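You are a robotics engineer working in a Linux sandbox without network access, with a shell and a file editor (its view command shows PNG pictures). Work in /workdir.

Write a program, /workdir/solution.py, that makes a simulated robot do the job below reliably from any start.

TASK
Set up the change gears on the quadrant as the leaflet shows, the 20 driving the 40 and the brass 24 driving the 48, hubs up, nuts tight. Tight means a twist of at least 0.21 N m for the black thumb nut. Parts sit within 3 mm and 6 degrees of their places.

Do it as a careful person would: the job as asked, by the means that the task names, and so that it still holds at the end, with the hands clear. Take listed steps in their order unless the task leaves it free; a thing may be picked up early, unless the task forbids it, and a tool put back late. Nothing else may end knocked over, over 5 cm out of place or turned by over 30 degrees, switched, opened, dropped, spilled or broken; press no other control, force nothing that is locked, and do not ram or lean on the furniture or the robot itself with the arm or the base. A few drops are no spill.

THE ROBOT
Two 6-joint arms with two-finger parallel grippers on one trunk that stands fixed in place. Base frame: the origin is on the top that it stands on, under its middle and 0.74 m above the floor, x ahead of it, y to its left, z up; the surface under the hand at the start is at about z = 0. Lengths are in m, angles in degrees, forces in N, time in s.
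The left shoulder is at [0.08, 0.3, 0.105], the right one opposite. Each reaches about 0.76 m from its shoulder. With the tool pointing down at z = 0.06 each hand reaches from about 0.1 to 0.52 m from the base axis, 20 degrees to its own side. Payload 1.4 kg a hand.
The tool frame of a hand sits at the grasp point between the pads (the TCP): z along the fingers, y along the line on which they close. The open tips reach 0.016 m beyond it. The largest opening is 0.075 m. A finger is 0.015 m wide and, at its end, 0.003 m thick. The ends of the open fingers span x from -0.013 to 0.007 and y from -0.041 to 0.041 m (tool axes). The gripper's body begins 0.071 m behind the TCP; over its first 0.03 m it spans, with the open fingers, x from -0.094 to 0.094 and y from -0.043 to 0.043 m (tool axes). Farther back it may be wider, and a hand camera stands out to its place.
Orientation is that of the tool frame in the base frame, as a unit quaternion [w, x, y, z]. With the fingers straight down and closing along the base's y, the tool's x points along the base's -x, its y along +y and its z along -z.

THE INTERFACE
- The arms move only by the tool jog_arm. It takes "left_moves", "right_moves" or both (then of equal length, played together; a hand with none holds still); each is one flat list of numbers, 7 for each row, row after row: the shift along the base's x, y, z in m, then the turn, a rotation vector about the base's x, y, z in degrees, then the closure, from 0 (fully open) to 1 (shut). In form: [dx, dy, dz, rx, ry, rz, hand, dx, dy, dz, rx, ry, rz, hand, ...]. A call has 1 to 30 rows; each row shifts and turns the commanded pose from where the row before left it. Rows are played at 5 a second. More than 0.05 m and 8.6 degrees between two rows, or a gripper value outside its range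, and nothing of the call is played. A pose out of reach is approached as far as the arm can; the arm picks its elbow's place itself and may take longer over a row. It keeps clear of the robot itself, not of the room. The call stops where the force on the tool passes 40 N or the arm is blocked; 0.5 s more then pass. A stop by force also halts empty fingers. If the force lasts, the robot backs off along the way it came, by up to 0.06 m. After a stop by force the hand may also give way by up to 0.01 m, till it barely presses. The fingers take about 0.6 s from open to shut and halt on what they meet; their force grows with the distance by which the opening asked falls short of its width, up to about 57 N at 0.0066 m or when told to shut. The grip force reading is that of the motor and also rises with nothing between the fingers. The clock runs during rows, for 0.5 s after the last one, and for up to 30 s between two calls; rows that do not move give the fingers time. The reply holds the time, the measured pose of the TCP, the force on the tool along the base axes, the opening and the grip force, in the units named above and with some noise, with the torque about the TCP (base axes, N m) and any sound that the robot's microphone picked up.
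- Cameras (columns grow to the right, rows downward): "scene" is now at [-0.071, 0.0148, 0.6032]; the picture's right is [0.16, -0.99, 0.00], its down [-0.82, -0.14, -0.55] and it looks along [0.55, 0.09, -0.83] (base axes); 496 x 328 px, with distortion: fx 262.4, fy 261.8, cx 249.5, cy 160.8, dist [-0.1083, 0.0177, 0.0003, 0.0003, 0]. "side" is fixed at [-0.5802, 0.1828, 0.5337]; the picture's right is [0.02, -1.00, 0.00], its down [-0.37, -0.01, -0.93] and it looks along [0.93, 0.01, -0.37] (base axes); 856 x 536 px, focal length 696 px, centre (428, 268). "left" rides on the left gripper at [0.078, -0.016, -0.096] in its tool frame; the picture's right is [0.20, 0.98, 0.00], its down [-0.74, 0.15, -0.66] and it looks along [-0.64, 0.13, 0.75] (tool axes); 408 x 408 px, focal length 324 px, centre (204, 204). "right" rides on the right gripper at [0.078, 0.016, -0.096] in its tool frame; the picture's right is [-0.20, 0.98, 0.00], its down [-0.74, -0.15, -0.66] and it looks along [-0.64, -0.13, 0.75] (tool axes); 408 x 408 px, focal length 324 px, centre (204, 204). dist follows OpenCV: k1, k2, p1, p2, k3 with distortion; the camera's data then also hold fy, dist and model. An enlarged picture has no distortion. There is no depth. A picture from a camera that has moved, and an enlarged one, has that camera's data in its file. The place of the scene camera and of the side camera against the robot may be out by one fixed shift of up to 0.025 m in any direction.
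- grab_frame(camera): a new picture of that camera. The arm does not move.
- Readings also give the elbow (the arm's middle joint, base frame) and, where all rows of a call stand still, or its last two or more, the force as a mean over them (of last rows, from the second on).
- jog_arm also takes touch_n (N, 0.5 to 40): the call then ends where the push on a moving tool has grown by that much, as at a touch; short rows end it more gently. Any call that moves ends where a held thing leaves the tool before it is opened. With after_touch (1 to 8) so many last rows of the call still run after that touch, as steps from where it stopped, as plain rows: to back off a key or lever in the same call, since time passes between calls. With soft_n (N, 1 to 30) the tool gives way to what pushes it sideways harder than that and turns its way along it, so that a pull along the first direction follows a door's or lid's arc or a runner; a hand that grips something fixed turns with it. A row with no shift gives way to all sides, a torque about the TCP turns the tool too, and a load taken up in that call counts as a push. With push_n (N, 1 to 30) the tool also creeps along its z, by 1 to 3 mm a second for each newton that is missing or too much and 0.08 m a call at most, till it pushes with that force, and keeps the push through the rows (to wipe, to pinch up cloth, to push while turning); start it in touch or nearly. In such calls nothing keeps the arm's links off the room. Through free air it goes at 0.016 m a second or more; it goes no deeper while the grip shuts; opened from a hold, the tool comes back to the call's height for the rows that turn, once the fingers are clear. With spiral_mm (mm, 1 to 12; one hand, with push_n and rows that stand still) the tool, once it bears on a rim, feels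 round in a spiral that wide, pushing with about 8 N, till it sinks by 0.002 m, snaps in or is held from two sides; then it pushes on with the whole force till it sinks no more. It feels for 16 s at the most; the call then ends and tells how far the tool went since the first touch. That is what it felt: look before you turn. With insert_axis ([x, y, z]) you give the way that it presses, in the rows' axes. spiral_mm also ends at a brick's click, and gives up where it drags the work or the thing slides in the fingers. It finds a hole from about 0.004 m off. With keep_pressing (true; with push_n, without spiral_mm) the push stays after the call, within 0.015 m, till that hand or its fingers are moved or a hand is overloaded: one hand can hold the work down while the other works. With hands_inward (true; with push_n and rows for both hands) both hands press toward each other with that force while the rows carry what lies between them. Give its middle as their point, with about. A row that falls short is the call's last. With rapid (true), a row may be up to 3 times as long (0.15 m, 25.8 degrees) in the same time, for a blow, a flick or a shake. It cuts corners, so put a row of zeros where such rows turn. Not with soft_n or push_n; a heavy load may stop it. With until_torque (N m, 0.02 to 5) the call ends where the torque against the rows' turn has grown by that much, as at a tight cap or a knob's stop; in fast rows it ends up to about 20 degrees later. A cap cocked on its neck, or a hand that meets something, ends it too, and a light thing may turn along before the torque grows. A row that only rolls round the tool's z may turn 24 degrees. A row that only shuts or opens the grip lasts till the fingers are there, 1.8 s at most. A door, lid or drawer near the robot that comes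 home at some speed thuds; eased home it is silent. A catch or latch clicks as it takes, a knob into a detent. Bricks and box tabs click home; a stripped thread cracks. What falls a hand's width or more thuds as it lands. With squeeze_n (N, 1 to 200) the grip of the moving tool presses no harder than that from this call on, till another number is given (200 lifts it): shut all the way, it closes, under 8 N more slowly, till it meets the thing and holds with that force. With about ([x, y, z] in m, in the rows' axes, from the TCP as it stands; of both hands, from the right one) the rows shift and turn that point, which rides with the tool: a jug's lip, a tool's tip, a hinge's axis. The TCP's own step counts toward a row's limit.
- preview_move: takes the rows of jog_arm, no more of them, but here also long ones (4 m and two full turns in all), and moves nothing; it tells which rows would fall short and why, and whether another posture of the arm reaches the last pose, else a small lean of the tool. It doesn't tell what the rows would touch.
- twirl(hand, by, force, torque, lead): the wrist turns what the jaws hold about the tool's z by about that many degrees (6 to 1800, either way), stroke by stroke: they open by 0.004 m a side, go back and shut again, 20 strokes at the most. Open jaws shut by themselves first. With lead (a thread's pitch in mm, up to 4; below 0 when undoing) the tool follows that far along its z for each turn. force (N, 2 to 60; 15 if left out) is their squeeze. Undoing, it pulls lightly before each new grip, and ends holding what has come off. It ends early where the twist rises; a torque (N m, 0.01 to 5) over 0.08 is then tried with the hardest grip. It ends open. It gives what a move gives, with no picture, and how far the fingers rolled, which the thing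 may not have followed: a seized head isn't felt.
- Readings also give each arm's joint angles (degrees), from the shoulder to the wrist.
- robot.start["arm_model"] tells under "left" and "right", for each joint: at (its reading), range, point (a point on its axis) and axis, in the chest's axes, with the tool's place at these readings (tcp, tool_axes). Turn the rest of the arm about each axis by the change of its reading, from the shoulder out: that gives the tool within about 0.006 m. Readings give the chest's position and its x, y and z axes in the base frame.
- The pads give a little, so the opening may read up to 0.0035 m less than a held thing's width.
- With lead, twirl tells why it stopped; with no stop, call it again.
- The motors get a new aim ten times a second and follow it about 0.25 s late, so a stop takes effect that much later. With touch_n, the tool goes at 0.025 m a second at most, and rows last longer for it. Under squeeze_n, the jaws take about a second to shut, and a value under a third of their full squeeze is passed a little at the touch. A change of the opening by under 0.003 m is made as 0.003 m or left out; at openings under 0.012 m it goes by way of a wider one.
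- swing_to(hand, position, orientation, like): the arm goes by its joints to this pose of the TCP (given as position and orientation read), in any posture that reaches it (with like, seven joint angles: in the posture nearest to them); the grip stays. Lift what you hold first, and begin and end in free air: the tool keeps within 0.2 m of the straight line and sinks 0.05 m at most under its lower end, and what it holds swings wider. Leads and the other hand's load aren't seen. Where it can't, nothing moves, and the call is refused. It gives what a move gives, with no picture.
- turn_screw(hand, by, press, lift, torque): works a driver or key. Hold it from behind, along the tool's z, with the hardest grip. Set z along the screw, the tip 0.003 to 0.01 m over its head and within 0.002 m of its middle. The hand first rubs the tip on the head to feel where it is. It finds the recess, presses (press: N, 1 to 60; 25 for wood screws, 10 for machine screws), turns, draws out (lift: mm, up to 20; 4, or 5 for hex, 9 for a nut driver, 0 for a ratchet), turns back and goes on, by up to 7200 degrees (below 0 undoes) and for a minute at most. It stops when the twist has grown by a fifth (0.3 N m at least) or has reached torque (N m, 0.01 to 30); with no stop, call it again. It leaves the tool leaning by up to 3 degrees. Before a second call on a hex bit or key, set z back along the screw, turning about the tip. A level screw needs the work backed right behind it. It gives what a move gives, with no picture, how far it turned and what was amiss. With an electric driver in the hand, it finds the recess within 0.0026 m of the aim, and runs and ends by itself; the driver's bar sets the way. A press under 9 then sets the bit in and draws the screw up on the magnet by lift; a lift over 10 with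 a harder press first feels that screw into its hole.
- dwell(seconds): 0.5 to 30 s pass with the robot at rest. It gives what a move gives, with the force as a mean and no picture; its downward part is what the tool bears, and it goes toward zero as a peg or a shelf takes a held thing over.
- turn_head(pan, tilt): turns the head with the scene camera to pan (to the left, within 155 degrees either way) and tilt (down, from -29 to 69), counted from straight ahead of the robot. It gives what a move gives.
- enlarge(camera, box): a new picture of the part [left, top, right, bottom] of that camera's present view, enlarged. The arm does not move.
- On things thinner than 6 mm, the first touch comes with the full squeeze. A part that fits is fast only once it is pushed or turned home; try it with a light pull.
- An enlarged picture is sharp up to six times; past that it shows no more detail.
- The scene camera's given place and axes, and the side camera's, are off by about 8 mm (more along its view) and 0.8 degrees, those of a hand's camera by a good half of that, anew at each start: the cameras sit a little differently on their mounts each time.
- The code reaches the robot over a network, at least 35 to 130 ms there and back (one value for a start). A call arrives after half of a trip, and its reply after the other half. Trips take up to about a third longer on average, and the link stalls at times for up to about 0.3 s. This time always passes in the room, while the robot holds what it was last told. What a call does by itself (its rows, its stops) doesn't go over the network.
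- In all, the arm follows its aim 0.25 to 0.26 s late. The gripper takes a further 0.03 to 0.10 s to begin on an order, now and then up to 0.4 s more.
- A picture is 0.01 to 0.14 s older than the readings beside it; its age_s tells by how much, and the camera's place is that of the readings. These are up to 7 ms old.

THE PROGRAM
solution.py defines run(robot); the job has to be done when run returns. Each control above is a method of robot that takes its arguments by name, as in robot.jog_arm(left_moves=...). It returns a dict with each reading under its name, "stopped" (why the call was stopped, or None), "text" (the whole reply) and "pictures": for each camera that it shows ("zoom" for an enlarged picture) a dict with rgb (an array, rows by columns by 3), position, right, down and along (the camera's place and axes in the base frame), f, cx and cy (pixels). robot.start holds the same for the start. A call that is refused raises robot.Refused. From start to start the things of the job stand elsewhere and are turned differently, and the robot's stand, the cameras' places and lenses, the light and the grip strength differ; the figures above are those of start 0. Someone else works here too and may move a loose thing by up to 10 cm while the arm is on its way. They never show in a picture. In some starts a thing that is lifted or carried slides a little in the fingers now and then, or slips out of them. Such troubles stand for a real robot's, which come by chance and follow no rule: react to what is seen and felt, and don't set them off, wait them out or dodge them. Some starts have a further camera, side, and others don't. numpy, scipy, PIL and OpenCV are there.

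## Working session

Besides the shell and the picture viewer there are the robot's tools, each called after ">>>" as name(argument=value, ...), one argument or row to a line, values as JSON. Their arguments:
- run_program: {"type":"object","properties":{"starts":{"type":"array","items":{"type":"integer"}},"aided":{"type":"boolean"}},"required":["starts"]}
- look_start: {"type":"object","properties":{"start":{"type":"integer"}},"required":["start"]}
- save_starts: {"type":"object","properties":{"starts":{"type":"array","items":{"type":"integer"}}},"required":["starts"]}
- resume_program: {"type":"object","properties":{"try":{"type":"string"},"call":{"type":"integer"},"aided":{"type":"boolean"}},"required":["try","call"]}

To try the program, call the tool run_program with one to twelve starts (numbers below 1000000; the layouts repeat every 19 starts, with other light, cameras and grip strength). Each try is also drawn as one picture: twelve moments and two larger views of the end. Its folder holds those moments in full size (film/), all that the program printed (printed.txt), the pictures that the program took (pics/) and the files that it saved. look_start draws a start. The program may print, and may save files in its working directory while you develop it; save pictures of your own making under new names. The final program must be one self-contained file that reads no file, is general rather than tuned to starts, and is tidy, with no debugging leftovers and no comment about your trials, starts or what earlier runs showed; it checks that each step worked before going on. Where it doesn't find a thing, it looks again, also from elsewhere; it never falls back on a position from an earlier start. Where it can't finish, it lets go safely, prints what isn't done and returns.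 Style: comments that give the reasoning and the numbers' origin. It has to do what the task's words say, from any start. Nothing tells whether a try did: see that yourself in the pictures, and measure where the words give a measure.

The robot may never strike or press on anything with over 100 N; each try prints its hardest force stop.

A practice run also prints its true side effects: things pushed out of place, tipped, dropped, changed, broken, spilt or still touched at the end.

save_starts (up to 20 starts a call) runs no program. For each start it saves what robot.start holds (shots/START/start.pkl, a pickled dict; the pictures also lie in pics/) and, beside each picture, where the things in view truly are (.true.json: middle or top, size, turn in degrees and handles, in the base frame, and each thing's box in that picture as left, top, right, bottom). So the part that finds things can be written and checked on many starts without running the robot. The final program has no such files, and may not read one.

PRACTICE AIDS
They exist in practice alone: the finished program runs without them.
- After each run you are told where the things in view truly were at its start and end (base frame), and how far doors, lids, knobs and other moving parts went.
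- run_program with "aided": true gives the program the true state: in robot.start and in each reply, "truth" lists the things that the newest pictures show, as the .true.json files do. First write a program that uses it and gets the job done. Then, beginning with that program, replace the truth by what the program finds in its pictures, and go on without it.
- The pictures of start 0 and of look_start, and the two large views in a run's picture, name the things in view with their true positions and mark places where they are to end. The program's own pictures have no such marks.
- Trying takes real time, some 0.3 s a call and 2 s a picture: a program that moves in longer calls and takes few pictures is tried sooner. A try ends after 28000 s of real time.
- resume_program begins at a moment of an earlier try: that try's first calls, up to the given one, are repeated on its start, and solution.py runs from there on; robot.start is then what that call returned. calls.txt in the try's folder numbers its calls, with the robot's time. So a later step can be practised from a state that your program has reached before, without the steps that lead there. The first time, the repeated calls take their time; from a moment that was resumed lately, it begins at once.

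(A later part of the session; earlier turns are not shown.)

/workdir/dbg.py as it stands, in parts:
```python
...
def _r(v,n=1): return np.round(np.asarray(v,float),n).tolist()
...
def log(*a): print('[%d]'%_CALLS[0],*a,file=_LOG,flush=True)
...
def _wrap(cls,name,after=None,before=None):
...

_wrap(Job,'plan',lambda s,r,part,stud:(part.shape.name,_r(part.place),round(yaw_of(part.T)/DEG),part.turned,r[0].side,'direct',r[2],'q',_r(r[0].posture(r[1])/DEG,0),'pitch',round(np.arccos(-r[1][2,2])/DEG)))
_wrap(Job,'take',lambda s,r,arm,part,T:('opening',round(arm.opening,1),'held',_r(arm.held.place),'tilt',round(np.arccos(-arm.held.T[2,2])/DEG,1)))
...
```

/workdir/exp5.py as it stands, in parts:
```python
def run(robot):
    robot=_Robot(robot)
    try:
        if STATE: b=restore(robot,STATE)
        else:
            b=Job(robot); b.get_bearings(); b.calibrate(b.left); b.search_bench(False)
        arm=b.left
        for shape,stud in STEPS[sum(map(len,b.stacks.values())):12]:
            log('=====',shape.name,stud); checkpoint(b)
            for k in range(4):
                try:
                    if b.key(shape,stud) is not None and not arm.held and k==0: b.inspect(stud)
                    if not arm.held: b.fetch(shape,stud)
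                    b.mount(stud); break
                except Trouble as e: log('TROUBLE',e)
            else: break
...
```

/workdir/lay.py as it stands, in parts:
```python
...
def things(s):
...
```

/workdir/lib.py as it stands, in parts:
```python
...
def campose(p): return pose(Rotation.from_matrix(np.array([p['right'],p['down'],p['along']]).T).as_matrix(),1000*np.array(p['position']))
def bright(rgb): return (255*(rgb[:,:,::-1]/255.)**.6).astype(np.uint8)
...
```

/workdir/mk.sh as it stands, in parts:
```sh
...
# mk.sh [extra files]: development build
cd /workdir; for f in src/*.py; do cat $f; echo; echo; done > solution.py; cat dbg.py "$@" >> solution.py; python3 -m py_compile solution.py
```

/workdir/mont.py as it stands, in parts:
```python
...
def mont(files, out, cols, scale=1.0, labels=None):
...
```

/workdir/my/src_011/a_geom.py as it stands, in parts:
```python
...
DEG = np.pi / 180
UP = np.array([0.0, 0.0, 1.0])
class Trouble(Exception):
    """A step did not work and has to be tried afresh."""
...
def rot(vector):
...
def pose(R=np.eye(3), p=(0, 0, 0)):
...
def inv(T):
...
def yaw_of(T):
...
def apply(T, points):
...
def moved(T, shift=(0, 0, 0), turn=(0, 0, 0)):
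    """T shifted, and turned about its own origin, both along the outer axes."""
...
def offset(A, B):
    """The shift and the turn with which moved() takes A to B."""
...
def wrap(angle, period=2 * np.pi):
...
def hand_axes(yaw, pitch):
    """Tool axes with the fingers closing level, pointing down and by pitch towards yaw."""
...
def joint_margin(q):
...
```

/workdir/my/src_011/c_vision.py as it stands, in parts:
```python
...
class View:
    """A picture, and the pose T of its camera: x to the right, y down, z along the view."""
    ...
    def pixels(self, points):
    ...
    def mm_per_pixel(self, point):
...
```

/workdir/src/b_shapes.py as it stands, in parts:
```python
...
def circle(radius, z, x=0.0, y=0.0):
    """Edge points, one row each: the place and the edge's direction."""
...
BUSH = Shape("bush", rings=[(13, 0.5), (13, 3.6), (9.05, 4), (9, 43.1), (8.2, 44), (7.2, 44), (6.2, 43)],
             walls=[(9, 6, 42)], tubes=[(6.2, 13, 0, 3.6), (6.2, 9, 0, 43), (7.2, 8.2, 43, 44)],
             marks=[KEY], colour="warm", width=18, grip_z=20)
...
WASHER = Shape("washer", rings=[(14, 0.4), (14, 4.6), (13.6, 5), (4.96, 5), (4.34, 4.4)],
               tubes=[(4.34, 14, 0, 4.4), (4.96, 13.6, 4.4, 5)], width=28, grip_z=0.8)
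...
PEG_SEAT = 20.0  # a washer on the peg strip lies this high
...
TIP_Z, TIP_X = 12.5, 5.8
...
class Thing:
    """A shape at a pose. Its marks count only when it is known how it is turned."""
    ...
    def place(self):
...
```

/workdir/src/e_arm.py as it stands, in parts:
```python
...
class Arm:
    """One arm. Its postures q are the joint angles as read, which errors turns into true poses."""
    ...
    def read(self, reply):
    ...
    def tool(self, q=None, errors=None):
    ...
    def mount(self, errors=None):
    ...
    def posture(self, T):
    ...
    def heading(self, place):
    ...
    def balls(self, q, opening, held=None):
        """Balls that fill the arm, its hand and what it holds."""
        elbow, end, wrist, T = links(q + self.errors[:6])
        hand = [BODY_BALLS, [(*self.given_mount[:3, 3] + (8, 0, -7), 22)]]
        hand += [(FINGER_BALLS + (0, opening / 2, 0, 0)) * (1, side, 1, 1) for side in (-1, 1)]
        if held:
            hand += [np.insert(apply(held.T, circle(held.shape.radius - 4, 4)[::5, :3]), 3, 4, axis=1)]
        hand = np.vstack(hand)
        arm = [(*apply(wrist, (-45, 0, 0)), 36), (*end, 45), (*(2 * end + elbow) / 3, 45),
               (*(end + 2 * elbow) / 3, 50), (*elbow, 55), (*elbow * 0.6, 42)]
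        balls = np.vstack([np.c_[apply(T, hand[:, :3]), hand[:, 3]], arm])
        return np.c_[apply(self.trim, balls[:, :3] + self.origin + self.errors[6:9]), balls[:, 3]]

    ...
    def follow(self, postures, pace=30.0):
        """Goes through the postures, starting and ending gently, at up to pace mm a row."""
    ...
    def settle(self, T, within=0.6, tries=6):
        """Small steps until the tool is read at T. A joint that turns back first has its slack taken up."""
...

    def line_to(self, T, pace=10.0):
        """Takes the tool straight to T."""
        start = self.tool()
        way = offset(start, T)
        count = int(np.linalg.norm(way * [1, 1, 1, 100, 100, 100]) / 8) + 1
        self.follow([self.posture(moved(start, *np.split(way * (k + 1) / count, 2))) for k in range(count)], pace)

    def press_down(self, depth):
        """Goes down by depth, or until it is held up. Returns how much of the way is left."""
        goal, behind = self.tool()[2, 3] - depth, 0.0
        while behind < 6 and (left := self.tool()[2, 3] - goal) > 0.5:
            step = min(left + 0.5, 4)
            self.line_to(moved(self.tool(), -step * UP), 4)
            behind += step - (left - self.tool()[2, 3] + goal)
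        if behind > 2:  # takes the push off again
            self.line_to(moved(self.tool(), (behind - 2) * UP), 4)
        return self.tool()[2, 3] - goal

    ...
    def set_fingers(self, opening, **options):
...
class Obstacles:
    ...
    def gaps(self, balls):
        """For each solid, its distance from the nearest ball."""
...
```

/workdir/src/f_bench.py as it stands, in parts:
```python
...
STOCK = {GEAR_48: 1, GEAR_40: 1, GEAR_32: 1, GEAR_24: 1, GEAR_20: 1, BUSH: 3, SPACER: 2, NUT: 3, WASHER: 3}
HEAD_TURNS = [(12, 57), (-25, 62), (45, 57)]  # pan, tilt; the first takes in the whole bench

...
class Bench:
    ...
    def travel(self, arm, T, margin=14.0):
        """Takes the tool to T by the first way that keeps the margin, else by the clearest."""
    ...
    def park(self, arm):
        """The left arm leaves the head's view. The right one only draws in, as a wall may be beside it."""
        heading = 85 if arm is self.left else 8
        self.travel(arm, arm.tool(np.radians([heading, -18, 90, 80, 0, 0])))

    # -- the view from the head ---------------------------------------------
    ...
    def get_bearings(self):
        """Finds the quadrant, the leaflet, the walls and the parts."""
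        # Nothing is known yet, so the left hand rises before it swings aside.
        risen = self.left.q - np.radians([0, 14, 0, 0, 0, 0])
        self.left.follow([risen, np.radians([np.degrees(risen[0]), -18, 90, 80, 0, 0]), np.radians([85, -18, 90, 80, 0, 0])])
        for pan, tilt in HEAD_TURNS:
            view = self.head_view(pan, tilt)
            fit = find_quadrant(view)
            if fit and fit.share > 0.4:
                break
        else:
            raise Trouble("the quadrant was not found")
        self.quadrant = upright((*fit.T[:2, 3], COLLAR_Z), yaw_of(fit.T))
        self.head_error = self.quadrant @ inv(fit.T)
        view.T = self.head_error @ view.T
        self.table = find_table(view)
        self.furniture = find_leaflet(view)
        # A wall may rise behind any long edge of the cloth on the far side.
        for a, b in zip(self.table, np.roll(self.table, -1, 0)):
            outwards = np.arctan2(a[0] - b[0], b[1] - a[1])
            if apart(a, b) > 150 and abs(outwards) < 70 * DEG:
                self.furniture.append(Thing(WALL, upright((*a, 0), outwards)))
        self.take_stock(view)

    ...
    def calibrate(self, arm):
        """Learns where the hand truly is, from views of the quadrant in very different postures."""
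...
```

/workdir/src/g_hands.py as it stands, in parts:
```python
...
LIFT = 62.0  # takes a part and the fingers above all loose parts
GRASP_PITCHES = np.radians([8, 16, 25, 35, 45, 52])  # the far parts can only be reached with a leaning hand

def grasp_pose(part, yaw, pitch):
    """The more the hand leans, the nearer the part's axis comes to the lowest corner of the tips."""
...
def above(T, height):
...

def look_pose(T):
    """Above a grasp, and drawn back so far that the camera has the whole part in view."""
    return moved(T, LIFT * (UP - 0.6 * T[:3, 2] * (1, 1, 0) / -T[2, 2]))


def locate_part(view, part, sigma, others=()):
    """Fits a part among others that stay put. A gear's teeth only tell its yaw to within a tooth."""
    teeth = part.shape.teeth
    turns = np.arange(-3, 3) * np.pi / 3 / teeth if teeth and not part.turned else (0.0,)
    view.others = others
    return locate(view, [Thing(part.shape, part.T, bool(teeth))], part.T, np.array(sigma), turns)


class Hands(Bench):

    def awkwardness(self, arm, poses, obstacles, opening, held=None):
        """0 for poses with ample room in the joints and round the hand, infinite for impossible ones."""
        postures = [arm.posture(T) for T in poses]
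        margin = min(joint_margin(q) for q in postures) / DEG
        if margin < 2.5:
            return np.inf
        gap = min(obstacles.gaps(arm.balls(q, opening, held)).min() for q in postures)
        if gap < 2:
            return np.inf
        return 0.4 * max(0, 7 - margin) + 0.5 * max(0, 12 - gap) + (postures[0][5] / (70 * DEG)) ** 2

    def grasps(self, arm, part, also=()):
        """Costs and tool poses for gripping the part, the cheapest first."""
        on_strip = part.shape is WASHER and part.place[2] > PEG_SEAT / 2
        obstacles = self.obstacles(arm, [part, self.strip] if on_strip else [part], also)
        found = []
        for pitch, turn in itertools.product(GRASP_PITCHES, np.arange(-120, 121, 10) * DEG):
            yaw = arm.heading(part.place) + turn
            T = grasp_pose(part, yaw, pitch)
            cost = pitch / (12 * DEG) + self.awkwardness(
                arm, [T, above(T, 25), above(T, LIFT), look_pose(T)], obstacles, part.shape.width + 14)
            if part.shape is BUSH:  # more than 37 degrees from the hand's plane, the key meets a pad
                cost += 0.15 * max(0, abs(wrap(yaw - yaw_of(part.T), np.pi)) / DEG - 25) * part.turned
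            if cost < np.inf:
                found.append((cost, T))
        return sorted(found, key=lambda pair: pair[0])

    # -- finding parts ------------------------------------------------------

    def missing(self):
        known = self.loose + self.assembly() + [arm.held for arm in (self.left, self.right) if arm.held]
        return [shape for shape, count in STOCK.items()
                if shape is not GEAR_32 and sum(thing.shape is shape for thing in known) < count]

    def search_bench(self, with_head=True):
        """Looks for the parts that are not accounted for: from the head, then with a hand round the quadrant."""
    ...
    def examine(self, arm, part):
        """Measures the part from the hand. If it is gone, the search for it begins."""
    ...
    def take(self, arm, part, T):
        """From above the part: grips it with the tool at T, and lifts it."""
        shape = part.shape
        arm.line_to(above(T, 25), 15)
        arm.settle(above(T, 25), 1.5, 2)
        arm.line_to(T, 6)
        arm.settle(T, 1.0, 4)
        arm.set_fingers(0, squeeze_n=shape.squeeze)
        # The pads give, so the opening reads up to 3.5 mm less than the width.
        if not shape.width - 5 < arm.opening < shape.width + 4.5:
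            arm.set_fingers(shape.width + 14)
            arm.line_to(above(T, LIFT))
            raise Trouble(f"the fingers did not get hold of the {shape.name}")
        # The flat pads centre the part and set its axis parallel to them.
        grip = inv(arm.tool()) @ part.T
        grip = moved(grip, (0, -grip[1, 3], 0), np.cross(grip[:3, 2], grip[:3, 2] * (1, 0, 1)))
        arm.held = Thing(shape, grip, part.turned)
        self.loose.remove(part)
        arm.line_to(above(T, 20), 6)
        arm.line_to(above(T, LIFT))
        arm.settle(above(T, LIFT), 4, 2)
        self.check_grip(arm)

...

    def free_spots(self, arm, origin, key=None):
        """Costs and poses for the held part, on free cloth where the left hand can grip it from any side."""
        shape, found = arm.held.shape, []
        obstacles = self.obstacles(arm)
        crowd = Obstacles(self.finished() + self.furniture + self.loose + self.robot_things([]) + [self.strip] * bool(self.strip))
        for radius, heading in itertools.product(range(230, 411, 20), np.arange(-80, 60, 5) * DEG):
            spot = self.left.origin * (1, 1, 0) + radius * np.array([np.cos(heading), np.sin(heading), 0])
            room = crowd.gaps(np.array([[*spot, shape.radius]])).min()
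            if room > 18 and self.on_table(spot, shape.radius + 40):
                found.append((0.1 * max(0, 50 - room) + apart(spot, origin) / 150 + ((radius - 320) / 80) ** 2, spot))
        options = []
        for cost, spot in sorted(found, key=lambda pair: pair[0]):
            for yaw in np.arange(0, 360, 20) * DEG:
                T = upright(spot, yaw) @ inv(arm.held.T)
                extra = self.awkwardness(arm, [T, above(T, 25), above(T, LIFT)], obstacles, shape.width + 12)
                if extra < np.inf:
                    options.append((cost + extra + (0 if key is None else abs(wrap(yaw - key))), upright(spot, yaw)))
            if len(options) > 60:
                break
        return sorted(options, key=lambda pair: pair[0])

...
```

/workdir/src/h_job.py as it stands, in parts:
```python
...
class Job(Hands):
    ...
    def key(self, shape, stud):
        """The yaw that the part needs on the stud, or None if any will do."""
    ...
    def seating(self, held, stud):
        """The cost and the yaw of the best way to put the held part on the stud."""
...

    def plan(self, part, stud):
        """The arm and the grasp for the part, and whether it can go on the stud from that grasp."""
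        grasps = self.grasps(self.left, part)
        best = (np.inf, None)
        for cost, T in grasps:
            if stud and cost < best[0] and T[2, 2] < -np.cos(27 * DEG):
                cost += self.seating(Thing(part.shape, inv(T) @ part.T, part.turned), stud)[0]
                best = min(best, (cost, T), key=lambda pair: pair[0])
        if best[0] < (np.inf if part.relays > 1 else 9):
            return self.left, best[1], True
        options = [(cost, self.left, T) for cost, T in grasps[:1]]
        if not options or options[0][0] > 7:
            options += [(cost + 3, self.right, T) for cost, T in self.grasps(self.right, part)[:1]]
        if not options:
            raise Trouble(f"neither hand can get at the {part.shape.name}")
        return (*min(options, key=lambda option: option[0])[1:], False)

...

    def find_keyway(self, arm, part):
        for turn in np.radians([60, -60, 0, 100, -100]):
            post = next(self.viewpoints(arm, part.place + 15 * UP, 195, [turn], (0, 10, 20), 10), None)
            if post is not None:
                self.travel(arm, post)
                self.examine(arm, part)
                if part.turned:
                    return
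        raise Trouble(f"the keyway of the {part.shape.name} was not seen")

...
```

```bash
cd /workdir; cat > lg.sh <<'E'
#!/bin/bash
# lg.sh run from_call to_call
awk -v a=$2 -v b=${3:-99999} '{n=substr($1,2)+0; if($1!~/^\[/ || (n>=a&&n<=b)) print}' /workdir/runs/$1/log.txt | sed 's/ sd \[[^]]*\]//; s/np.float64(\([^)]*\))/\1/g; s/\.0\([],]\)/\1/g; s/, /,/g; s/ [0-9.]*s$//; s/'"'"'//g' | cut -c1-${W:-150}
E
chmod +x lg.sh; ./lg.sh 013_start0 39 62; echo; ./lg.sh 013_start3 39 62; echo;  ./lg.sh 013_start2 320
```

```text
[40]   v0 fingers share 0.71 [-0,0,0.1,-0.1,0,-0] rng 0.0
[41]   v9 plate share 0.68 [0.3,1.7,0.5,0.2,0.2,0.1] rng 0.0
[41] calibrate -> (left,[-0.3,-0.4,0.4,-2.8,-1.3,-0.3],[-17.4,-16.6,0.9,-1.9,-3.4,6.8],[0.29,0.05,-0.12],resid,[[0.3,0.2,-0.3,0,0.1,-0.1],[0,0.3,-0.1,
[41] ===== bush A
[41] plan -> (bush,[327.6,258.8,0],0,False,left,direct,True,q,[-4,3,122,46,12,44],pitch,16)
[45]   v10 bush share 0.54 [-0.1,0.4,0.7,0,-0.2,0] rng -0.1
[45]   key None best 90 0.37 rival 0.35 az -51
[45] examine -> (trim,[1.3,1.4,-0.8])
[45] plan -> (bush,[327.6,258.8,0],-38,False,left,direct,True,q,[-6,3,122,47,-10,-46],pitch,16)
[48]   v11 bush share 0.52 [0.1,0.1,-0.5,0.5,0.1,0] rng 0.0
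[48]   key None best -79 0.21 rival 0.19 az 50
[48] examine -> (trim,[2,0.4,-0.4])
[48] plan -> (bush,[327.6,258.8,0],51,False,left,direct,True,q,[-7,8,116,51,5,32],pitch,8)
[51]   v12 bush share 0.52 [-0.1,-0,-0.3,0.2,-0.1,-0] rng 0.0
[51]   key None best 66 0.32 rival 0.27 az -88
[51] examine -> (trim,[1.4,1.1,-0.6])
[51] plan -> (bush,[327.6,258.8,0],-26,False,left,direct,True,q,[-6,3,122,47,-10,-46],pitch,16)
[54]   v13 bush share 0.52 [-0.2,-0.1,-0,0.4,-0,0] rng -0.0
[54]   key None best -79 0.21 rival 0.19 az 50
[54] examine -> (trim,[2.1,0.5,-0.7])
[54] plan -> (bush,[327.6,258.8,0],51,False,left,direct,True,q,[-7,8,116,51,5,32],pitch,8)
[54] TROUBLE no steady grasp was found for the bush
[54] plan -> (bush,[327.6,258.8,0],51,False,left,direct,True,q,[-7,8,116,51,5,32],pitch,8)
[58]   v14 bush share 0.55 [0.3,-0,-0.5,0.1,-0.1,-0] rng 0.1
[58]   key None best 66 0.31 rival 0.26 az -88
[58] examine -> (trim,[1.5,1.3,-0.5])
[58] plan -> (bush,[327.6,258.8,0],-26,False,left,direct,True,q,[-6,3,122,47,-10,-46],pitch,16)
[61]   v15 bush share 0.53 [-0.4,-0,-0.1,0.3,0,0] rng -0.0
[61]   key None best -77 0.22 rival 0.20 az 51
[61] examine -> (trim,[2.1,1.1,-0.5])
[61] plan -> (bush,[327.6,258.8,0],52,False,left,direct,True,q,[-7,8,116,51,5,32],pitch,8)

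[40]   v0 fingers share 0.70 [-0.1,0,0.5,-0.1,-0.1,-0.1] rng 0.0
[41]   v9 plate share 0.68 [0.9,1,0.6,-0.2,0.4,0] rng 0.0
[41] calibrate -> (left,[0.5,-0.1,1,4,-1.2,-2.3],[25.5,-7.2,-0.6,5.2,-2.7,-6.4],[0.31,-0.18,-0.3],resid,[[1.2,0.4,-0.3,-0,0.1,-0.1],[-0.6,0.5,0.3,0,-0
[43] take_stock -> [(was,256,-0.0),(was,292,32.0),(was,328,65.0),(nut,161,166.0),(spa,265,-254.0),(48-,355,-60.0),(40-,678,462.0),(spa,287,163.0),(32-
[45] take_stock -> [(was,256,-0.0),(was,292,32.0),(was,328,65.0),(nut,161,166.0),(spa,265,-254.0),(48-,355,-60.0),(40-,678,462.0),(spa,287,163.0),(32-
[48] take_stock -> [(was,256,-0.0),(was,292,32.0),(was,328,65.0),(nut,161,166.0),(spa,265,-254.0),(48-,355,-60.0),(40-,678,462.0),(spa,287,163.0),(32-
[50] take_stock -> [(was,256,-0.0),(was,292,32.0),(was,328,65.0),(nut,161,166.0),(spa,265,-254.0),(48-,355,-60.0),(40-,678,462.0),(spa,287,163.0),(32-
[52] take_stock -> [(was,256,-0.0),(was,292,32.0),(was,328,65.0),(nut,161,166.0),(spa,265,-254.0),(48-,355,-60.0),(40-,678,462.0),(spa,287,163.0),(32-
[55] take_stock -> [(was,256,-0.0),(was,292,32.0),(was,328,65.0),(nut,161,166.0),(spa,265,-254.0),(48-,355,-60.0),(40-,678,462.0),(spa,287,163.0),(32-
[57] take_stock -> [(was,256,-0.0),(was,292,32.0),(was,328,65.0),(nut,161,166.0),(spa,265,-254.0),(48-,355,-60.0),(40-,678,462.0),(spa,287,163.0),(32-
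[59] take_stock -> [(was,256,-0.0),(was,292,32.0),(was,328,65.0),(nut,161,166.0),(spa,265,-254.0),(48-,355,-60.0),(40-,678,462.0),(spa,287,163.0),(32-
[62] take_stock -> [(was,256,-0.0),(was,292,32.0),(was,328,65.0),(nut,161,166.0),(spa,265,-254.0),(48-,355,-60.0),(40-,678,462.0),(spa,287,163.0),(32-

[320]   v56 spacer share 0.73 [0.1,-0,-0.1,-0,0,0] rng -0.3
[321]   v57 plate share 0.48 [-0,-1.4,2.1,-0.3,0.2,-0.3] rng -0.0
[321] take_aim -> ([-0.1,1.2,-2.1,0.3,-0.2,0.3],q,[-27,19,81,74,-4,-28])
[344] press_down -> (depth 46.1 left 0.9,[375.7,134,38.9],[-0.6,-0.3,0.4])
[346] mount -> done
[349]   v58 plate share 0.53 [0.6,-0.6,-0.2,-0.2,-0.2,0.2] rng 0.0
[350]   v59 spacer share 0.65 [-0.2,-0.4,-0.5,0.2,0.3,-0] rng -0.5
[350]   v60 bush share 0.63 [-0.1,-0.2,-0,0,0,0] rng 0.3
[350]   key 148.4 best 148 0.59 rival 0.27 az -7
[350] inspect -> (C,-0.5,[148.4,149.8])
[350] ===== 40-tooth gear B
[353]   v61 plate share 0.52 [-1.2,2.3,-0.6,0.4,0.2,0.3] rng -0.0
[354]   v62 bush share 0.51 [0.3,0.3,-0.3,0,-0.3,0] rng 0.9
[354]   v63 bush share 0.51 [0.3,0.3,0,0,-0.2,0] rng 1.0
[354]   key 179.9 best 180 0.63 rival 0.29 az 13
[354] inspect -> (B,-0.3,[179.9])
[354] plan TROUBLE neither hand can get at the 40-tooth gear
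[354] TROUBLE neither hand can get at the 40-tooth gear
[354] plan TROUBLE neither hand can get at the 40-tooth gear
[354] TROUBLE neither hand can get at the 40-tooth gear
[354] plan TROUBLE neither hand can get at the 40-tooth gear
[354] TROUBLE neither hand can get at the 40-tooth gear
[354] plan TROUBLE neither hand can get at the 40-tooth gear
[354] TROUBLE neither hand can get at the 40-tooth gear
```

```bash
cd /workdir; cat > t17.py <<'E'
import json,glob,numpy as np
for s in range(19):
    T={}
    for f in glob.glob(f'shots/{s}/pics/*.true.json'):
        d=json.load(open(f)); d=d if isinstance(d,list) else d.get('things',d)
        for t in d:
            m=t.get('middle') or t.get('top'); T[(t['name'],tuple(m))]=m
    out=[]
    for (n,_),m in T.items():
        if 'thirty' in n or 'strip' in n: continue
        l=np.hypot(m[0]-.06,m[1]-.3); r=np.hypot(m[0]-.06,m[1]+.3)
        if min(l,r)>.6 or l>.6 or l<.2: out.append(f"{n.split()[0][:11]}({m[0]:.2f},{m[1]:.2f}) L{l:.3f} R{r:.2f}")
    print(s,len(T),'; '.join(out))
E
python3 t17.py; ./lg.sh 013_start3 63 | grep -v "  v\|key\|examine" | head -30; grep take_stock runs/013_start3/log.txt | tail -1; grep -c . runs/013_start3/log.txt
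```

```text
[65] take_stock -> [(was,256,-0.0),(was,292,32.0),(was,328,65.0),(nut,161,166.0),(spa,265,-254.0),(48-,355,-60.0),(40-,678,462.0),(spa,287,163.0),(32-
[67] take_stock -> [(was,256,-0.0),(was,292,32.0),(was,328,65.0),(nut,161,166.0),(spa,265,-254.0),(48-,355,-60.0),(40-,678,462.0),(spa,287,163.0),(32-
[70] take_stock -> [(was,256,-0.0),(was,292,32.0),(was,328,65.0),(nut,161,166.0),(spa,265,-254.0),(48-,355,-60.0),(40-,678,462.0),(spa,287,163.0),(32-
[72] take_stock -> [(was,256,-0.0),(was,292,32.0),(was,328,65.0),(nut,161,166.0),(spa,265,-254.0),(48-,355,-60.0),(40-,678,462.0),(spa,287,163.0),(32-
[93] take_stock -> [(was,256,-0.0),(was,292,32.0),(was,328,65.0),(nut,161,166.0),(spa,265,-254.0),(48-,355,-60.0),(40-,678,462.0),(spa,287,163.0),(32-
[93] ===== bush A
[93] plan -> (bush,[468.3,355.6,0],0,False,left,direct,True,q,[11,29,87,53,-5,-44],pitch,8)
[98] plan -> (bush,[468.3,355.6,0],68,False,left,direct,True,q,[7,29,88,52,5,32],pitch,8)
[101] plan -> (bush,[468.3,355.6,0],-11,False,left,direct,True,q,[11,28,88,53,-5,-44],pitch,8)
[104] plan -> (bush,[468.3,355.6,0],68,False,left,direct,True,q,[8,29,88,52,5,32],pitch,8)
[107] plan -> (bush,[468.3,355.6,0],-12,False,left,direct,True,q,[11,29,88,53,-5,-44],pitch,8)
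[107] TROUBLE no steady grasp was found for the bush
[107] plan -> (bush,[468.3,355.6,0],-12,False,left,direct,True,q,[11,29,88,53,-5,-44],pitch,8)
[111] plan -> (bush,[468.3,355.6,0],68,False,left,direct,True,q,[8,29,88,52,5,32],pitch,8)
[114] plan -> (bush,[468.3,355.6,0],-12,False,left,direct,True,q,[11,28,88,53,-5,-44],pitch,8)
[117] plan -> (bush,[468.3,355.6,0],68,False,left,direct,True,q,[8,29,88,52,5,32],pitch,8)
[120] plan -> (bush,[468.3,355.6,0],-12,False,left,direct,True,q,[11,29,88,53,-5,-44],pitch,8)
[120] TROUBLE no steady grasp was found for the bush
[120] plan -> (bush,[468.3,355.6,0],-12,False,left,direct,True,q,[11,29,88,53,-5,-44],pitch,8)
[124] plan -> (bush,[468.3,355.6,0],68,False,left,direct,True,q,[8,29,88,52,5,32],pitch,8)
[127] plan -> (bush,[468.3,355.6,0],-12,False,left,direct,True,q,[11,28,88,53,-5,-44],pitch,8)
[130] plan -> (bush,[468.3,355.6,0],68,False,left,direct,True,q,[8,29,87,52,5,32],pitch,8)
[133] plan -> (bush,[468.3,355.6,0],-12,False,left,direct,True,q,[11,28,88,53,-5,-44],pitch,8)
[133] TROUBLE no steady grasp was found for the bush
[133] plan -> (bush,[468.3,355.6,0],-12,False,left,direct,True,q,[11,28,88,53,-5,-44],pitch,8)
[137] plan -> (bush,[468.3,355.6,0],68,False,left,direct,True,q,[8,29,88,52,5,32],pitch,8)
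[140] plan -> (bush,[468.3,355.6,0],-12,False,left,direct,True,q,[11,28,88,53,-5,-44],pitch,8)
[143] plan -> (bush,[468.3,355.6,0],69,False,left,direct,True,q,[8,29,88,52,5,32],pitch,8)
[146] plan -> (bush,[468.3,355.6,0],-12,False,left,direct,True,q,[11,29,88,53,-5,-44],pitch,8)
[146] TROUBLE no steady grasp was found for the bush
[93] take_stock -> [('was', 256.0, -0.0), ('was', 292.0, 32.0), ('was', 328.0, 65.0), ('nut', 161.0, 166.0), ('spa', 265.0, -254.0), ('48-', 355.0, -60.0), ('40-', 678.0, 462.0), ('spa', 287.0, 163.0), ('32-', 733.0, 309.0), ('nut', 93.0, -48.0), ('bus', 468.0, 356.0), ('nut', 342.0, 268.0), ('bus', 480.0, 493.0), ('24-', 547.0, 157.0), ('bus', 627.0, 227.0), ('20-', 297.0, 386.0)]
102Traceback (most recent call last):
  File "/workdir/t17.py", line 7, in <module>
    m=t.get('middle') or t.get('top'); T[(t['name'],tuple(m))]=m
                                                    ~~~~~^^^
TypeError: 'NoneType' object is not iterable
```

```bash
cd /workdir; head -c 600 shots/3/pics/*scene.true.json; echo; head -c 900 lay.py; grep take_stock runs/013_start3/log.txt | head -1 | cut -c1-500
```

```text
{"time_s": 0.0, "things": [{"name": "keyed bush", "centre": [0.473, 0.496, 0.022], "size": [0.026, 0.026, 0.044], "yaw": 160.0, "tilt": 0, "foot_top_z": [0.0, 0.044]}, {"name": "gear washer", "centre": [0.317, 0.069, 0.023], "size": [0.028, 0.028, 0.005], "yaw": -138.0, "tilt": 0, "foot_top_z": [0.02, 0.025], "box": [231, 154, 242, 164]}, {"name": "keyed bush", "centre": [0.459, 0.358, 0.022], "size": [0.026, 0.026, 0.044], "yaw": 55.0, "tilt": 0, "foot_top_z": [0.0, 0.044], "box": [139, 108, 151, 123]}, {"name": "gear washer", "centre": [0.281, 0.037, 0.023], "size": [0.028, 0.028, 0.005], "y
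import json,glob,numpy as np,cv2
from mont import mont
def things(s):
    T={}
    for f in glob.glob(f'shots/{s}/pics/*.true.json'):
        for t in json.load(open(f))['things']: T[(t['name'],tuple(t['centre']))]=t
    return list(T.values())
if __name__=='__main__':
  ims=[]
  for s in range(19):
    im=np.full((400,380,3),255,np.uint8); k=400
    px=lambda x,y:(int((0.6-y)*k),int((0.8-x)*k))
    for r in (0.46,0.55,.69):
        cv2.circle(im,px(.06,.3),int(r*k),(200,200,200),1)
    cv2.circle(im,px(.06,.3),20,(100,100,100),1);cv2.circle(im,px(.06,-.3),20,(100,100,100),1);cv2.circle(im,px(0,0),22,(100,100,100),1)
    for t in things(s):
        n=t['name']; c=t['centre']
        col={'keyed':(0,120,220),'red':(0,0,255),'black':(0,0,0),'gear':(255,100,0),'twenty-four':(0,200,200)}.get(n.split()[0],(130,130,130))
        if n=='peg strip' or t['size'][0]>0.12:
            a=np.radians([21] take_stock -> [('was', 256.0, -0.0), ('was', 292.0, 32.0), ('was', 328.0, 65.0), ('nut', 161.0, 166.0), ('spa', 265.0, -254.0), ('48-', 355.0, -60.0), ('40-', 678.0, 462.0), ('spa', 287.0, 163.0), ('32-', 733.0, 309.0), ('nut', 93.0, -48.0), ('bus', 468.0, 356.0), ('nut', 342.0, 268.0), ('bus', 480.0, 493.0), ('24-', 547.0, 157.0), ('bus', 627.0, 227.0)]
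```

```bash
cd /workdir; cat > t17.py <<'E'
import numpy as np
from lay import things
for s in range(19):
    out=[]
    for t in things(s):
        n=t['name']; m=t['centre']
        if 'thirty' in n or 'strip' in n: continue
        l=np.hypot(m[0]-.06,m[1]-.3); r=np.hypot(m[0]-.06,m[1]+.3)
        if l>.6 or l<.2: out.append(f"{n.split()[0][:11]}({m[0]:.2f},{m[1]:.2f}) L{l:.3f}"+(f" R{r:.2f}" if r<.66 else ''))
    print(s,len(things(s)),'; '.join(out))
E
python3 t17.py; cd runs/013_start3; python3 ../../mont.py ../../my/a1.png 1 0.7 v004_stock.jpg
```

```text
0 16 
1 16 
2 16 forty(0.72,0.49) L0.690; red(0.32,-0.28) L0.633 R0.26; black(0.22,0.20) L0.189 R0.53
3 16 forty(0.67,0.46) L0.628; black(0.15,0.17) L0.159 R0.48
4 16 forty(0.69,0.46) L0.652; red(0.32,-0.27) L0.625 R0.26
5 16 black(0.23,0.30) L0.165 R0.62
6 16 forty(0.23,0.25) L0.182 R0.57
7 16 
8 16 keyed(0.65,0.48) L0.619; twenty(0.69,0.42) L0.645; black(0.17,0.16) L0.173 R0.47
9 16 gear(0.13,0.14) L0.173 R0.45; gear(0.09,0.12) L0.185 R0.42; black(0.20,0.28) L0.145 R0.60
10 16 forty(0.70,0.44) L0.653
11 16 keyed(0.20,0.23) L0.153 R0.55; forty-eight(0.31,-0.27) L0.627 R0.25; gear(0.64,-0.00) L0.657 R0.65
12 16 keyed(0.67,0.22) L0.617; twenty(0.71,0.45) L0.664
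13 16 forty(0.69,0.44) L0.647; black(0.24,0.27) L0.185 R0.60; gear(0.64,-0.00) L0.657 R0.65
14 16 twenty(0.72,0.47) L0.678; black(0.20,0.17) L0.194 R0.49
15 16 twenty(0.66,0.50) L0.634
16 16 
17 16 
18 16 red(0.13,0.14) L0.175 R0.45; black(0.12,0.23) L0.095 R0.53; black(0.25,-0.29) L0.622 R0.19
```

View /workdir/my/a1.png

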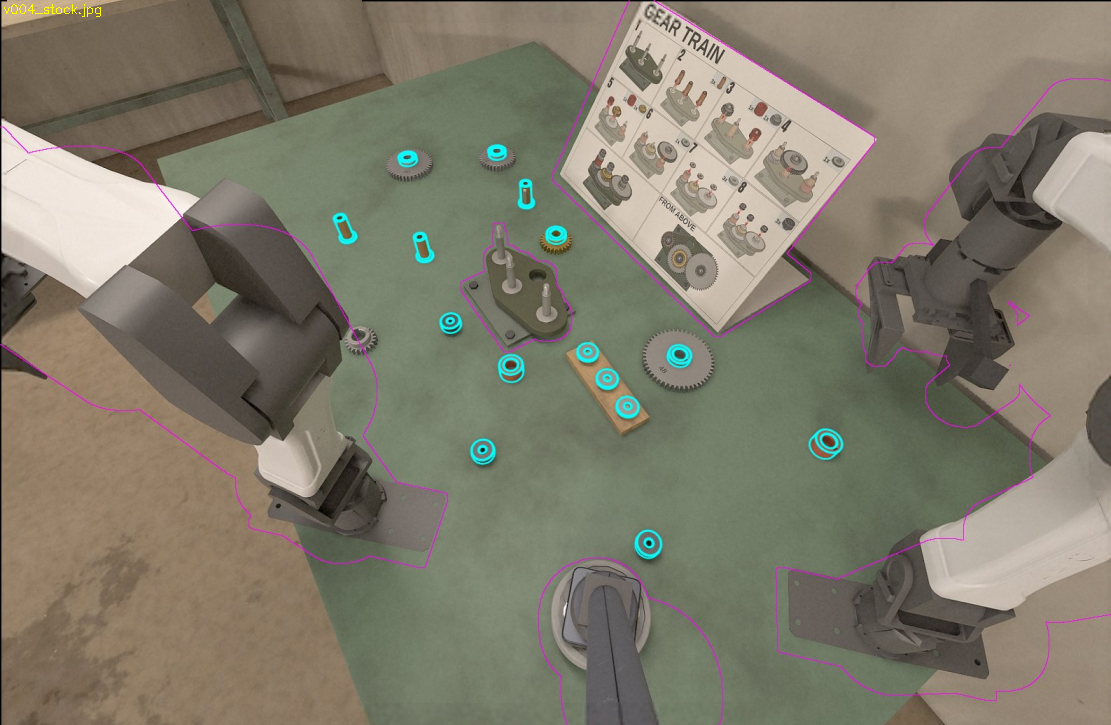

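```bash
cd /workdir; cat > t18.py <<'E'
from lib import *
import sys
ims=[]
for s,cam in ((0,'side'),(0,'scene'),(3,'side'),(5,'scene')):
    st=pickle.load(open(f'shots/{s}/start.pkl','rb'))
    if cam not in st['pictures']: continue
    class R: start=st
    a=Arm(R,'left'); p=st['pictures'][cam]; v=View(p,campose(p))
    T=a.tool(); u=v.pixels(apply(T,(30,0,-80))); mm=v.mm_per_pixel(T[:3,3]); r=int(130/mm)
    M=np.array([[400/r/2,0,200-u[0]*200/r],[0,200/r,200-u[1]*200/r]])
    im=cv2.warpAffine(bright(p['rgb']),M,(400,400),flags=cv2.INTER_CUBIC)
    c=apply(T,a.given_mount[:3,3]); uc=M@np.r_[v.pixels(c),1]; cv2.circle(im,tuple(uc.astype(int)),int(20/v.mm_per_pixel(c)*200/r),(0,255,255),1)
    ims.append(im)
for f in sorted(glob.glob('runs/011_start0/film/0[346]*.png')): print(f,cv2.imread(f).shape)
mont(ims,'my/a1.png',4)
E
python3 t18.py; python3 - <<'E'
import cv2,glob
from mont import mont
fs=sorted(glob.glob('/workdir/runs/013_start3/pics/*zoom.png'))[:17]
mont([(255*(cv2.imread(fs[i])/255.)**.5).astype('uint8') for i in (7,8,11,12)],'/workdir/my/a2.png',2,1.2)
E
```

```text
runs/011_start0/film/03_104s.png (400, 640, 3)
runs/011_start0/film/04_132s.png (400, 640, 3)
runs/011_start0/film/06_232s.png (400, 640, 3)
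```

View /workdir/my/a1.png

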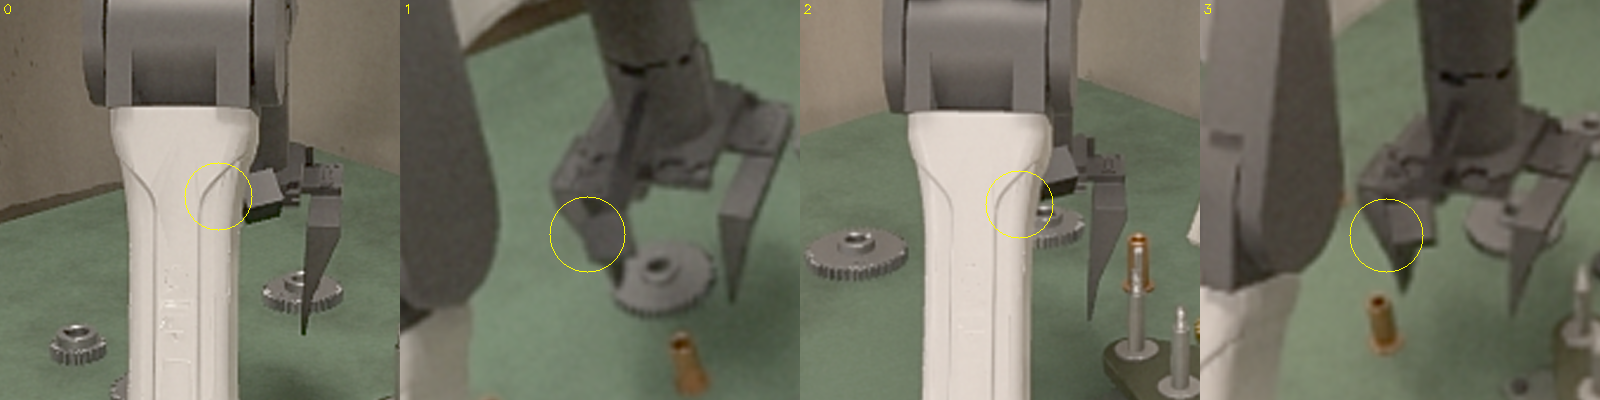

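View /workdir/my/a2.png

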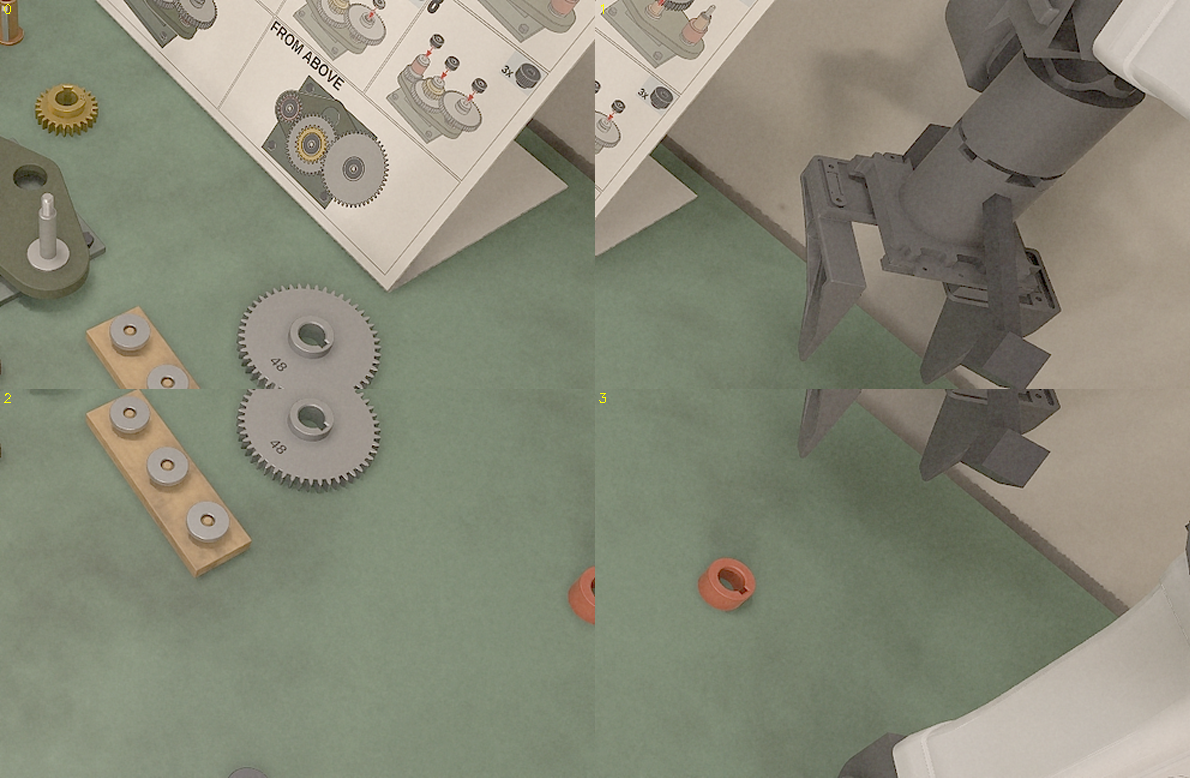

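```bash
cd /workdir; cat > ed.py <<'E'
def sub(p,*pairs):
    s=open(p).read()
    for a,b in pairs:
        assert s.count(a)==1,(p,a,s.count(a))
        s=s.replace(a,b)
    open(p,'w').write(s)
def between(p,a,b,new):
    s=open(p).read(); i=s.index(a); j=s.index(b,i) if b else len(s)
    open(p,'w').write(s[:i]+new+s[j:])
E
python3 - <<'E'
from ed import *
sub('src/f_bench.py',
("""        heading = 85 if arm is self.left else 8
        self.travel(arm, arm.tool(np.radians([heading, -18, 90, 80, 0, 0])))
""","""        self.travel(arm, arm.tool(PARKED[arm.side]))
"""),
("""HEAD_TURNS =""","""PARKED = {"left": np.radians([85, 0, 80, 80, 0, 0]), "right": np.radians([8, -18, 90, 80, 0, 0])}
HEAD_TURNS ="""),
("""np.radians([np.degrees(risen[0]), -18, 90, 80, 0, 0]), np.radians([85, -18, 90, 80, 0, 0])])""","""np.r_[risen[0], PARKED["left"][1:]], PARKED["left"]])"""))
sub('src/e_arm.py',("[(*self.given_mount[:3, 3] + (8, 0, -7), 22)]","[(*apply(self.mount(), (0, 0, -12)), 19)]"))
between('src/g_hands.py','def look_pose','def locate_part','''def hook_pose(part, yaw, pitch):
    """The shut tips 4 mm deep in the part's bore, with the hand rolled so that its camera is off the table."""
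    R = hand_axes(yaw, pitch) @ rot(100 * DEG * UP)
    return pose(R, part.place + UP * (part.shape.height - 4) - R @ (0, 0, TIP_Z - 2))


def drawn_back(T, height):
    """Above T, and back along the fingers so far that the camera has the whole part in view."""
    return moved(T, height * (UP - 0.6 * T[:3, 2] * (1, 1, 0) / -T[2, 2]))


def lifted(T, height):
    """Straight above T; but an arm that is stretched out can only rise by drawing back."""
    return drawn_back(T, height) if T[2, 2] > -np.cos(40 * DEG) else above(T, height)


''')
between('src/g_hands.py','    def awkwardness','    # -- finding parts','''    def awkwardness(self, arm, poses, obstacles, opening, held=None):
        """0 for poses with ample room in the joints and round the hand, infinite for impossible ones."""
        postures = [arm.posture(T) for T in poses]
        margin = min(joint_margin(q) for q in postures) / DEG
        if margin < 2.5:
            return np.inf
        balls = np.vstack([arm.balls(q, opening, held) for q in postures])
        bulky = balls[balls[:, 3] > 10]  # all but the fingers, which are meant to come near the table
        gap = min(obstacles.gaps(balls).min(), (bulky[:, 2] - bulky[:, 3]).min())
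        if gap < 2:
            return np.inf
        return 0.4 * max(0, 7 - margin) + 0.5 * max(0, 12 - gap) + (postures[0][5] / (70 * DEG)) ** 2

    def grasps(self, arm, part):
        """Costs and tool poses for gripping the part, the cheapest first."""
        on_strip = part.shape is WASHER and part.place[2] > PEG_SEAT / 2
        obstacles = self.obstacles(arm, [part, self.strip] if on_strip else [part])
        found = []
        for pitch, turn in itertools.product(GRASP_PITCHES, np.arange(-120, 121, 10) * DEG):
            yaw = arm.heading(part.place) + turn
            T = grasp_pose(part, yaw, pitch)
            cost = pitch / (12 * DEG) + self.awkwardness(
                arm, [T, lifted(T, 25), lifted(T, LIFT), drawn_back(T, LIFT)], obstacles, part.shape.width + 14)
            if part.shape is BUSH:  # more than 37 degrees from the hand's plane, the key meets a pad
                cost += 0.15 * max(0, abs(wrap(yaw - yaw_of(part.T), np.pi)) / DEG - 25) * part.turned
            if cost < np.inf and obstacles.gaps(np.array(
                    [(*part.place + lifted(T, z)[:3, 3] - T[:3, 3], part.shape.radius - 3) for z in (20, 40)])).min() > -15:
                found.append((cost, T))
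        return sorted(found, key=lambda pair: pair[0])

''')
sub('src/g_hands.py',
("GRASP_PITCHES = np.radians([8, 16, 25, 35, 45, 52])","GRASP_PITCHES = np.radians([8, 16, 25, 35, 44, 50])"),
("""            if cost < np.inf and obstacles.gaps(np.array(
                    [(*part.place + lifted(T, z)[:3, 3] - T[:3, 3], part.shape.radius - 3) for z in (20, 40)])).min() > -15:
                found.append((cost, T))
""","""            rim = circle(part.shape.radius - 1, 0)[::3, :4] * (1, 1, 1, 0)
            swept = np.vstack([rim + (*part.place + lifted(T, z)[:3, 3] - T[:3, 3], 0) for z in (10, 20, 40)])
            if cost < np.inf:
                found.append((cost + 10 * (obstacles.gaps(swept).min() < 0), T))
"""),
("""        arm.line_to(above(T, 25), 15)
        arm.settle(above(T, 25), 1.5, 2)
""","""        arm.line_to(lifted(T, 25), 15)
        arm.settle(lifted(T, 25), 1.5, 2)
"""),
("""            arm.line_to(above(T, LIFT))
            raise Trouble(f"the fingers""","""            arm.line_to(lifted(T, LIFT))
            raise Trouble(f"the fingers"""),
("""        arm.line_to(above(T, 20), 6)
        arm.line_to(above(T, LIFT))
        arm.settle(above(T, LIFT), 4, 2)
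""","""        arm.line_to(lifted(T, 20), 6)
        arm.line_to(lifted(T, LIFT))
        arm.settle(lifted(T, LIFT), 4, 2)
"""),
("""    def free_spots(""","""    def drag(self, part):
        \"\"\"Draws a part that is too far to be gripped 60 mm nearer, by its bore.\"\"\"
        arm = self.left
        obstacles = self.obstacles(arm, [part])
        options = []
        for pitch, turn in itertools.product(np.radians([45, 50, 55, 60]), np.radians([0, -10, 10, -20, 20])):
            yaw = arm.heading(part.place) + turn
            way = -60 * np.array([np.cos(yaw), np.sin(yaw), 0])
            T = hook_pose(part, yaw, pitch)
            room = obstacles.gaps(np.array([(*part.place + way * k / 3, part.shape.radius) for k in (1, 2, 3)])).min()
            cost = self.awkwardness(arm, [T, above(T, 12), drawn_back(T, LIFT), moved(T, way)], obstacles, 0)
            options.append((cost + pitch / (10 * DEG) + abs(turn) + max(0, 10 - room), yaw, pitch, way))
        cost, yaw, pitch, way = min(options, key=lambda option: option[0])
        if cost == np.inf or part.shape is BUSH:  # a bush would topple
            raise Trouble(f"neither hand can get at the {part.shape.name}")
        arm.set_fingers(0, squeeze_n=10)
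        self.travel(arm, drawn_back(hook_pose(part, yaw, pitch), LIFT))
        self.examine(arm, part)
        T = hook_pose(part, yaw, pitch)
        arm.line_to(above(T, 12))
        arm.settle(above(T, 12), 1.5, 3)
        arm.press_down(16)
        # Aiming low keeps the soft arm bearing on the bore's rim with a few newtons.
        arm.line_to(moved(arm.tool(), way - 12 * UP), 4, dip=12)
        part.T, part.surveyed = moved(part.T, (arm.tool()[:3, 3] - T[:3, 3]) * (1, 1, 0)), False
        arm.line_to(drawn_back(arm.tool(), LIFT))

    def free_spots("""))
sub('src/g_hands.py',("arm.line_to(moved(arm.tool(), way - 12 * UP), 4, dip=12)","arm.line_to(moved(arm.tool(), -15 * UP), moved(arm.tool(), way - 15 * UP), pace=4)"))
between('src/e_arm.py','    def line_to','    def press_down','''    def line_to(self, *corners, pace=10.0):
        """Takes the tool along straight lines through the poses."""
        postures = []
        for start, end in zip((self.tool(), *corners), corners):
            way = offset(start, end)
            count = int(np.linalg.norm(way * [1, 1, 1, 100, 100, 100]) / 8) + 1
            postures += [self.posture(moved(start, *np.split(way * (k + 1) / count, 2))) for k in range(count)]
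        self.follow(postures, pace)

''')
import re,glob
for p in glob.glob('src/*.py'):
    s=open(p).read(); s2=re.sub(r'(\.line_to\(.*\)), (\d+)\)\n',r'\1, pace=\2)\n',s); open(p,'w').write(s2)
between('src/h_job.py','    def plan','    def find_keyway','''    def plan(self, part, stud, inertia=0.0):
        """The arm and the grasp for the part, and whether it can go on the stud from that grasp.

        inertia is the cost of turning the hand by a radian from where it is.
        """
        def grasps_of(arm):
            return sorted([(cost + inertia * np.linalg.norm(offset(arm.tool(), T)[3:]), T)
                           for cost, T in self.grasps(arm, part)], key=lambda pair: pair[0])

        grasps = grasps_of(self.left)
        best = (np.inf, None)
        for cost, T in grasps:
            if stud and cost < best[0] and T[2, 2] < -np.cos(27 * DEG):
                cost += self.seating(Thing(part.shape, inv(T) @ part.T, part.turned), stud)[0]
                best = min(best, (cost, T), key=lambda pair: pair[0])
        if best[0] < (np.inf if part.relays > 1 else 9 + inertia):
            return self.left, best[1], True
        options = [(cost, self.left, T) for cost, T in grasps[:1]]
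        if not options or options[0][0] > 7 + inertia:
            options += [(cost + 3, self.right, T) for cost, T in grasps_of(self.right)[:1]]
        return (*min(options, key=lambda option: option[0], default=(0, None, None))[1:], False)

    def pick(self, part, stud):
        """Picks the part up, for the stud if it can. Returns the arm, and whether it could."""
        arm, T, direct = self.plan(part, stud)
        if arm is None:
            self.drag(part)
            arm, T, direct = self.plan(part, stud)
        if arm is None:
            raise Trouble(f"the {part.shape.name} is still out of reach")
        if arm is self.right:
            self.park(self.left)
            if not arm.sights:
                arm.origin = arm.origin + self.left.errors[6:9]
                self.calibrate(arm)
        arm.set_fingers(part.shape.width + 14)
        for looks in range(5):
            self.travel(arm, drawn_back(T, LIFT))
            self.examine(arm, part)
            if direct and not part.turned and self.key(part.shape, stud) is not None:
                self.find_keyway(arm, part)
            planned, T, direct = self.plan(part, stud, 1 + 2 * looks)
            if planned is not arm:
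                raise Trouble(f"the {part.shape.name} needs the other hand")
            miss = offset(arm.tool(), drawn_back(T, LIFT))
            if np.linalg.norm(miss[:3]) < 20 and np.linalg.norm(miss[3:]) < 13 * DEG:
                self.take(arm, part, T)
                return arm, direct
        raise Trouble(f"no steady grasp was found for the {part.shape.name}")

''')
sub('dbg.py',("lambda s,r,part,stud:(part.shape.name,_r(part.place),round(yaw_of(part.T)/DEG),part.turned,r[0].side","lambda s,r,part,stud,*a:None if r[0] is None else (part.shape.name,_r(part.place),round(yaw_of(part.T)/DEG),part.turned,r[0].side"))
open('dbg.py','a').write("_wrap(Job,'drag',lambda s,r,part:(_r(part.place),_r(s.left.q/DEG,0)))\n")
E
grep -n "line_to" src/*.py | cut -c1-150; ./mk.sh exp5.py
```

```text
src/e_arm.py:154:    def line_to(self, *corners, pace=10.0):
src/e_arm.py:168:            self.line_to(moved(self.tool(), -step * UP), pace=4)
src/e_arm.py:171:            self.line_to(moved(self.tool(), (behind - 2) * UP), pace=4)
src/e_arm.py:175:        self.line_to(upright(point, angle) @ inv(upright(point)) @ self.tool(), pace=6)
src/g_hands.py:146:        arm.line_to(lifted(T, 25), pace=15)
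src/g_hands.py:148:        arm.line_to(T, 6)
src/g_hands.py:154:            arm.line_to(lifted(T, LIFT))
src/g_hands.py:161:        arm.line_to(lifted(T, 20), pace=6)
src/g_hands.py:162:        arm.line_to(lifted(T, LIFT))
src/g_hands.py:185:        arm.line_to(above(arm.tool(), rise))
src/g_hands.py:208:        arm.line_to(above(T, 12))
src/g_hands.py:212:        arm.line_to(moved(arm.tool(), -15 * UP), moved(arm.tool(), way - 15 * UP), pace=4)
src/g_hands.py:214:        arm.line_to(drawn_back(arm.tool(), LIFT))
src/g_hands.py:246:        arm.line_to(above(T, LIFT - 6))
src/g_hands.py:248:        arm.line_to(above(T, 45))
src/g_hands.py:250:            arm.line_to(above(T, LIFT))
src/h_job.py:215:            arm.line_to(tool_at(HOVER), pace=6)
src/h_job.py:221:            arm.line_to(tool_at(level), pace=6)
```

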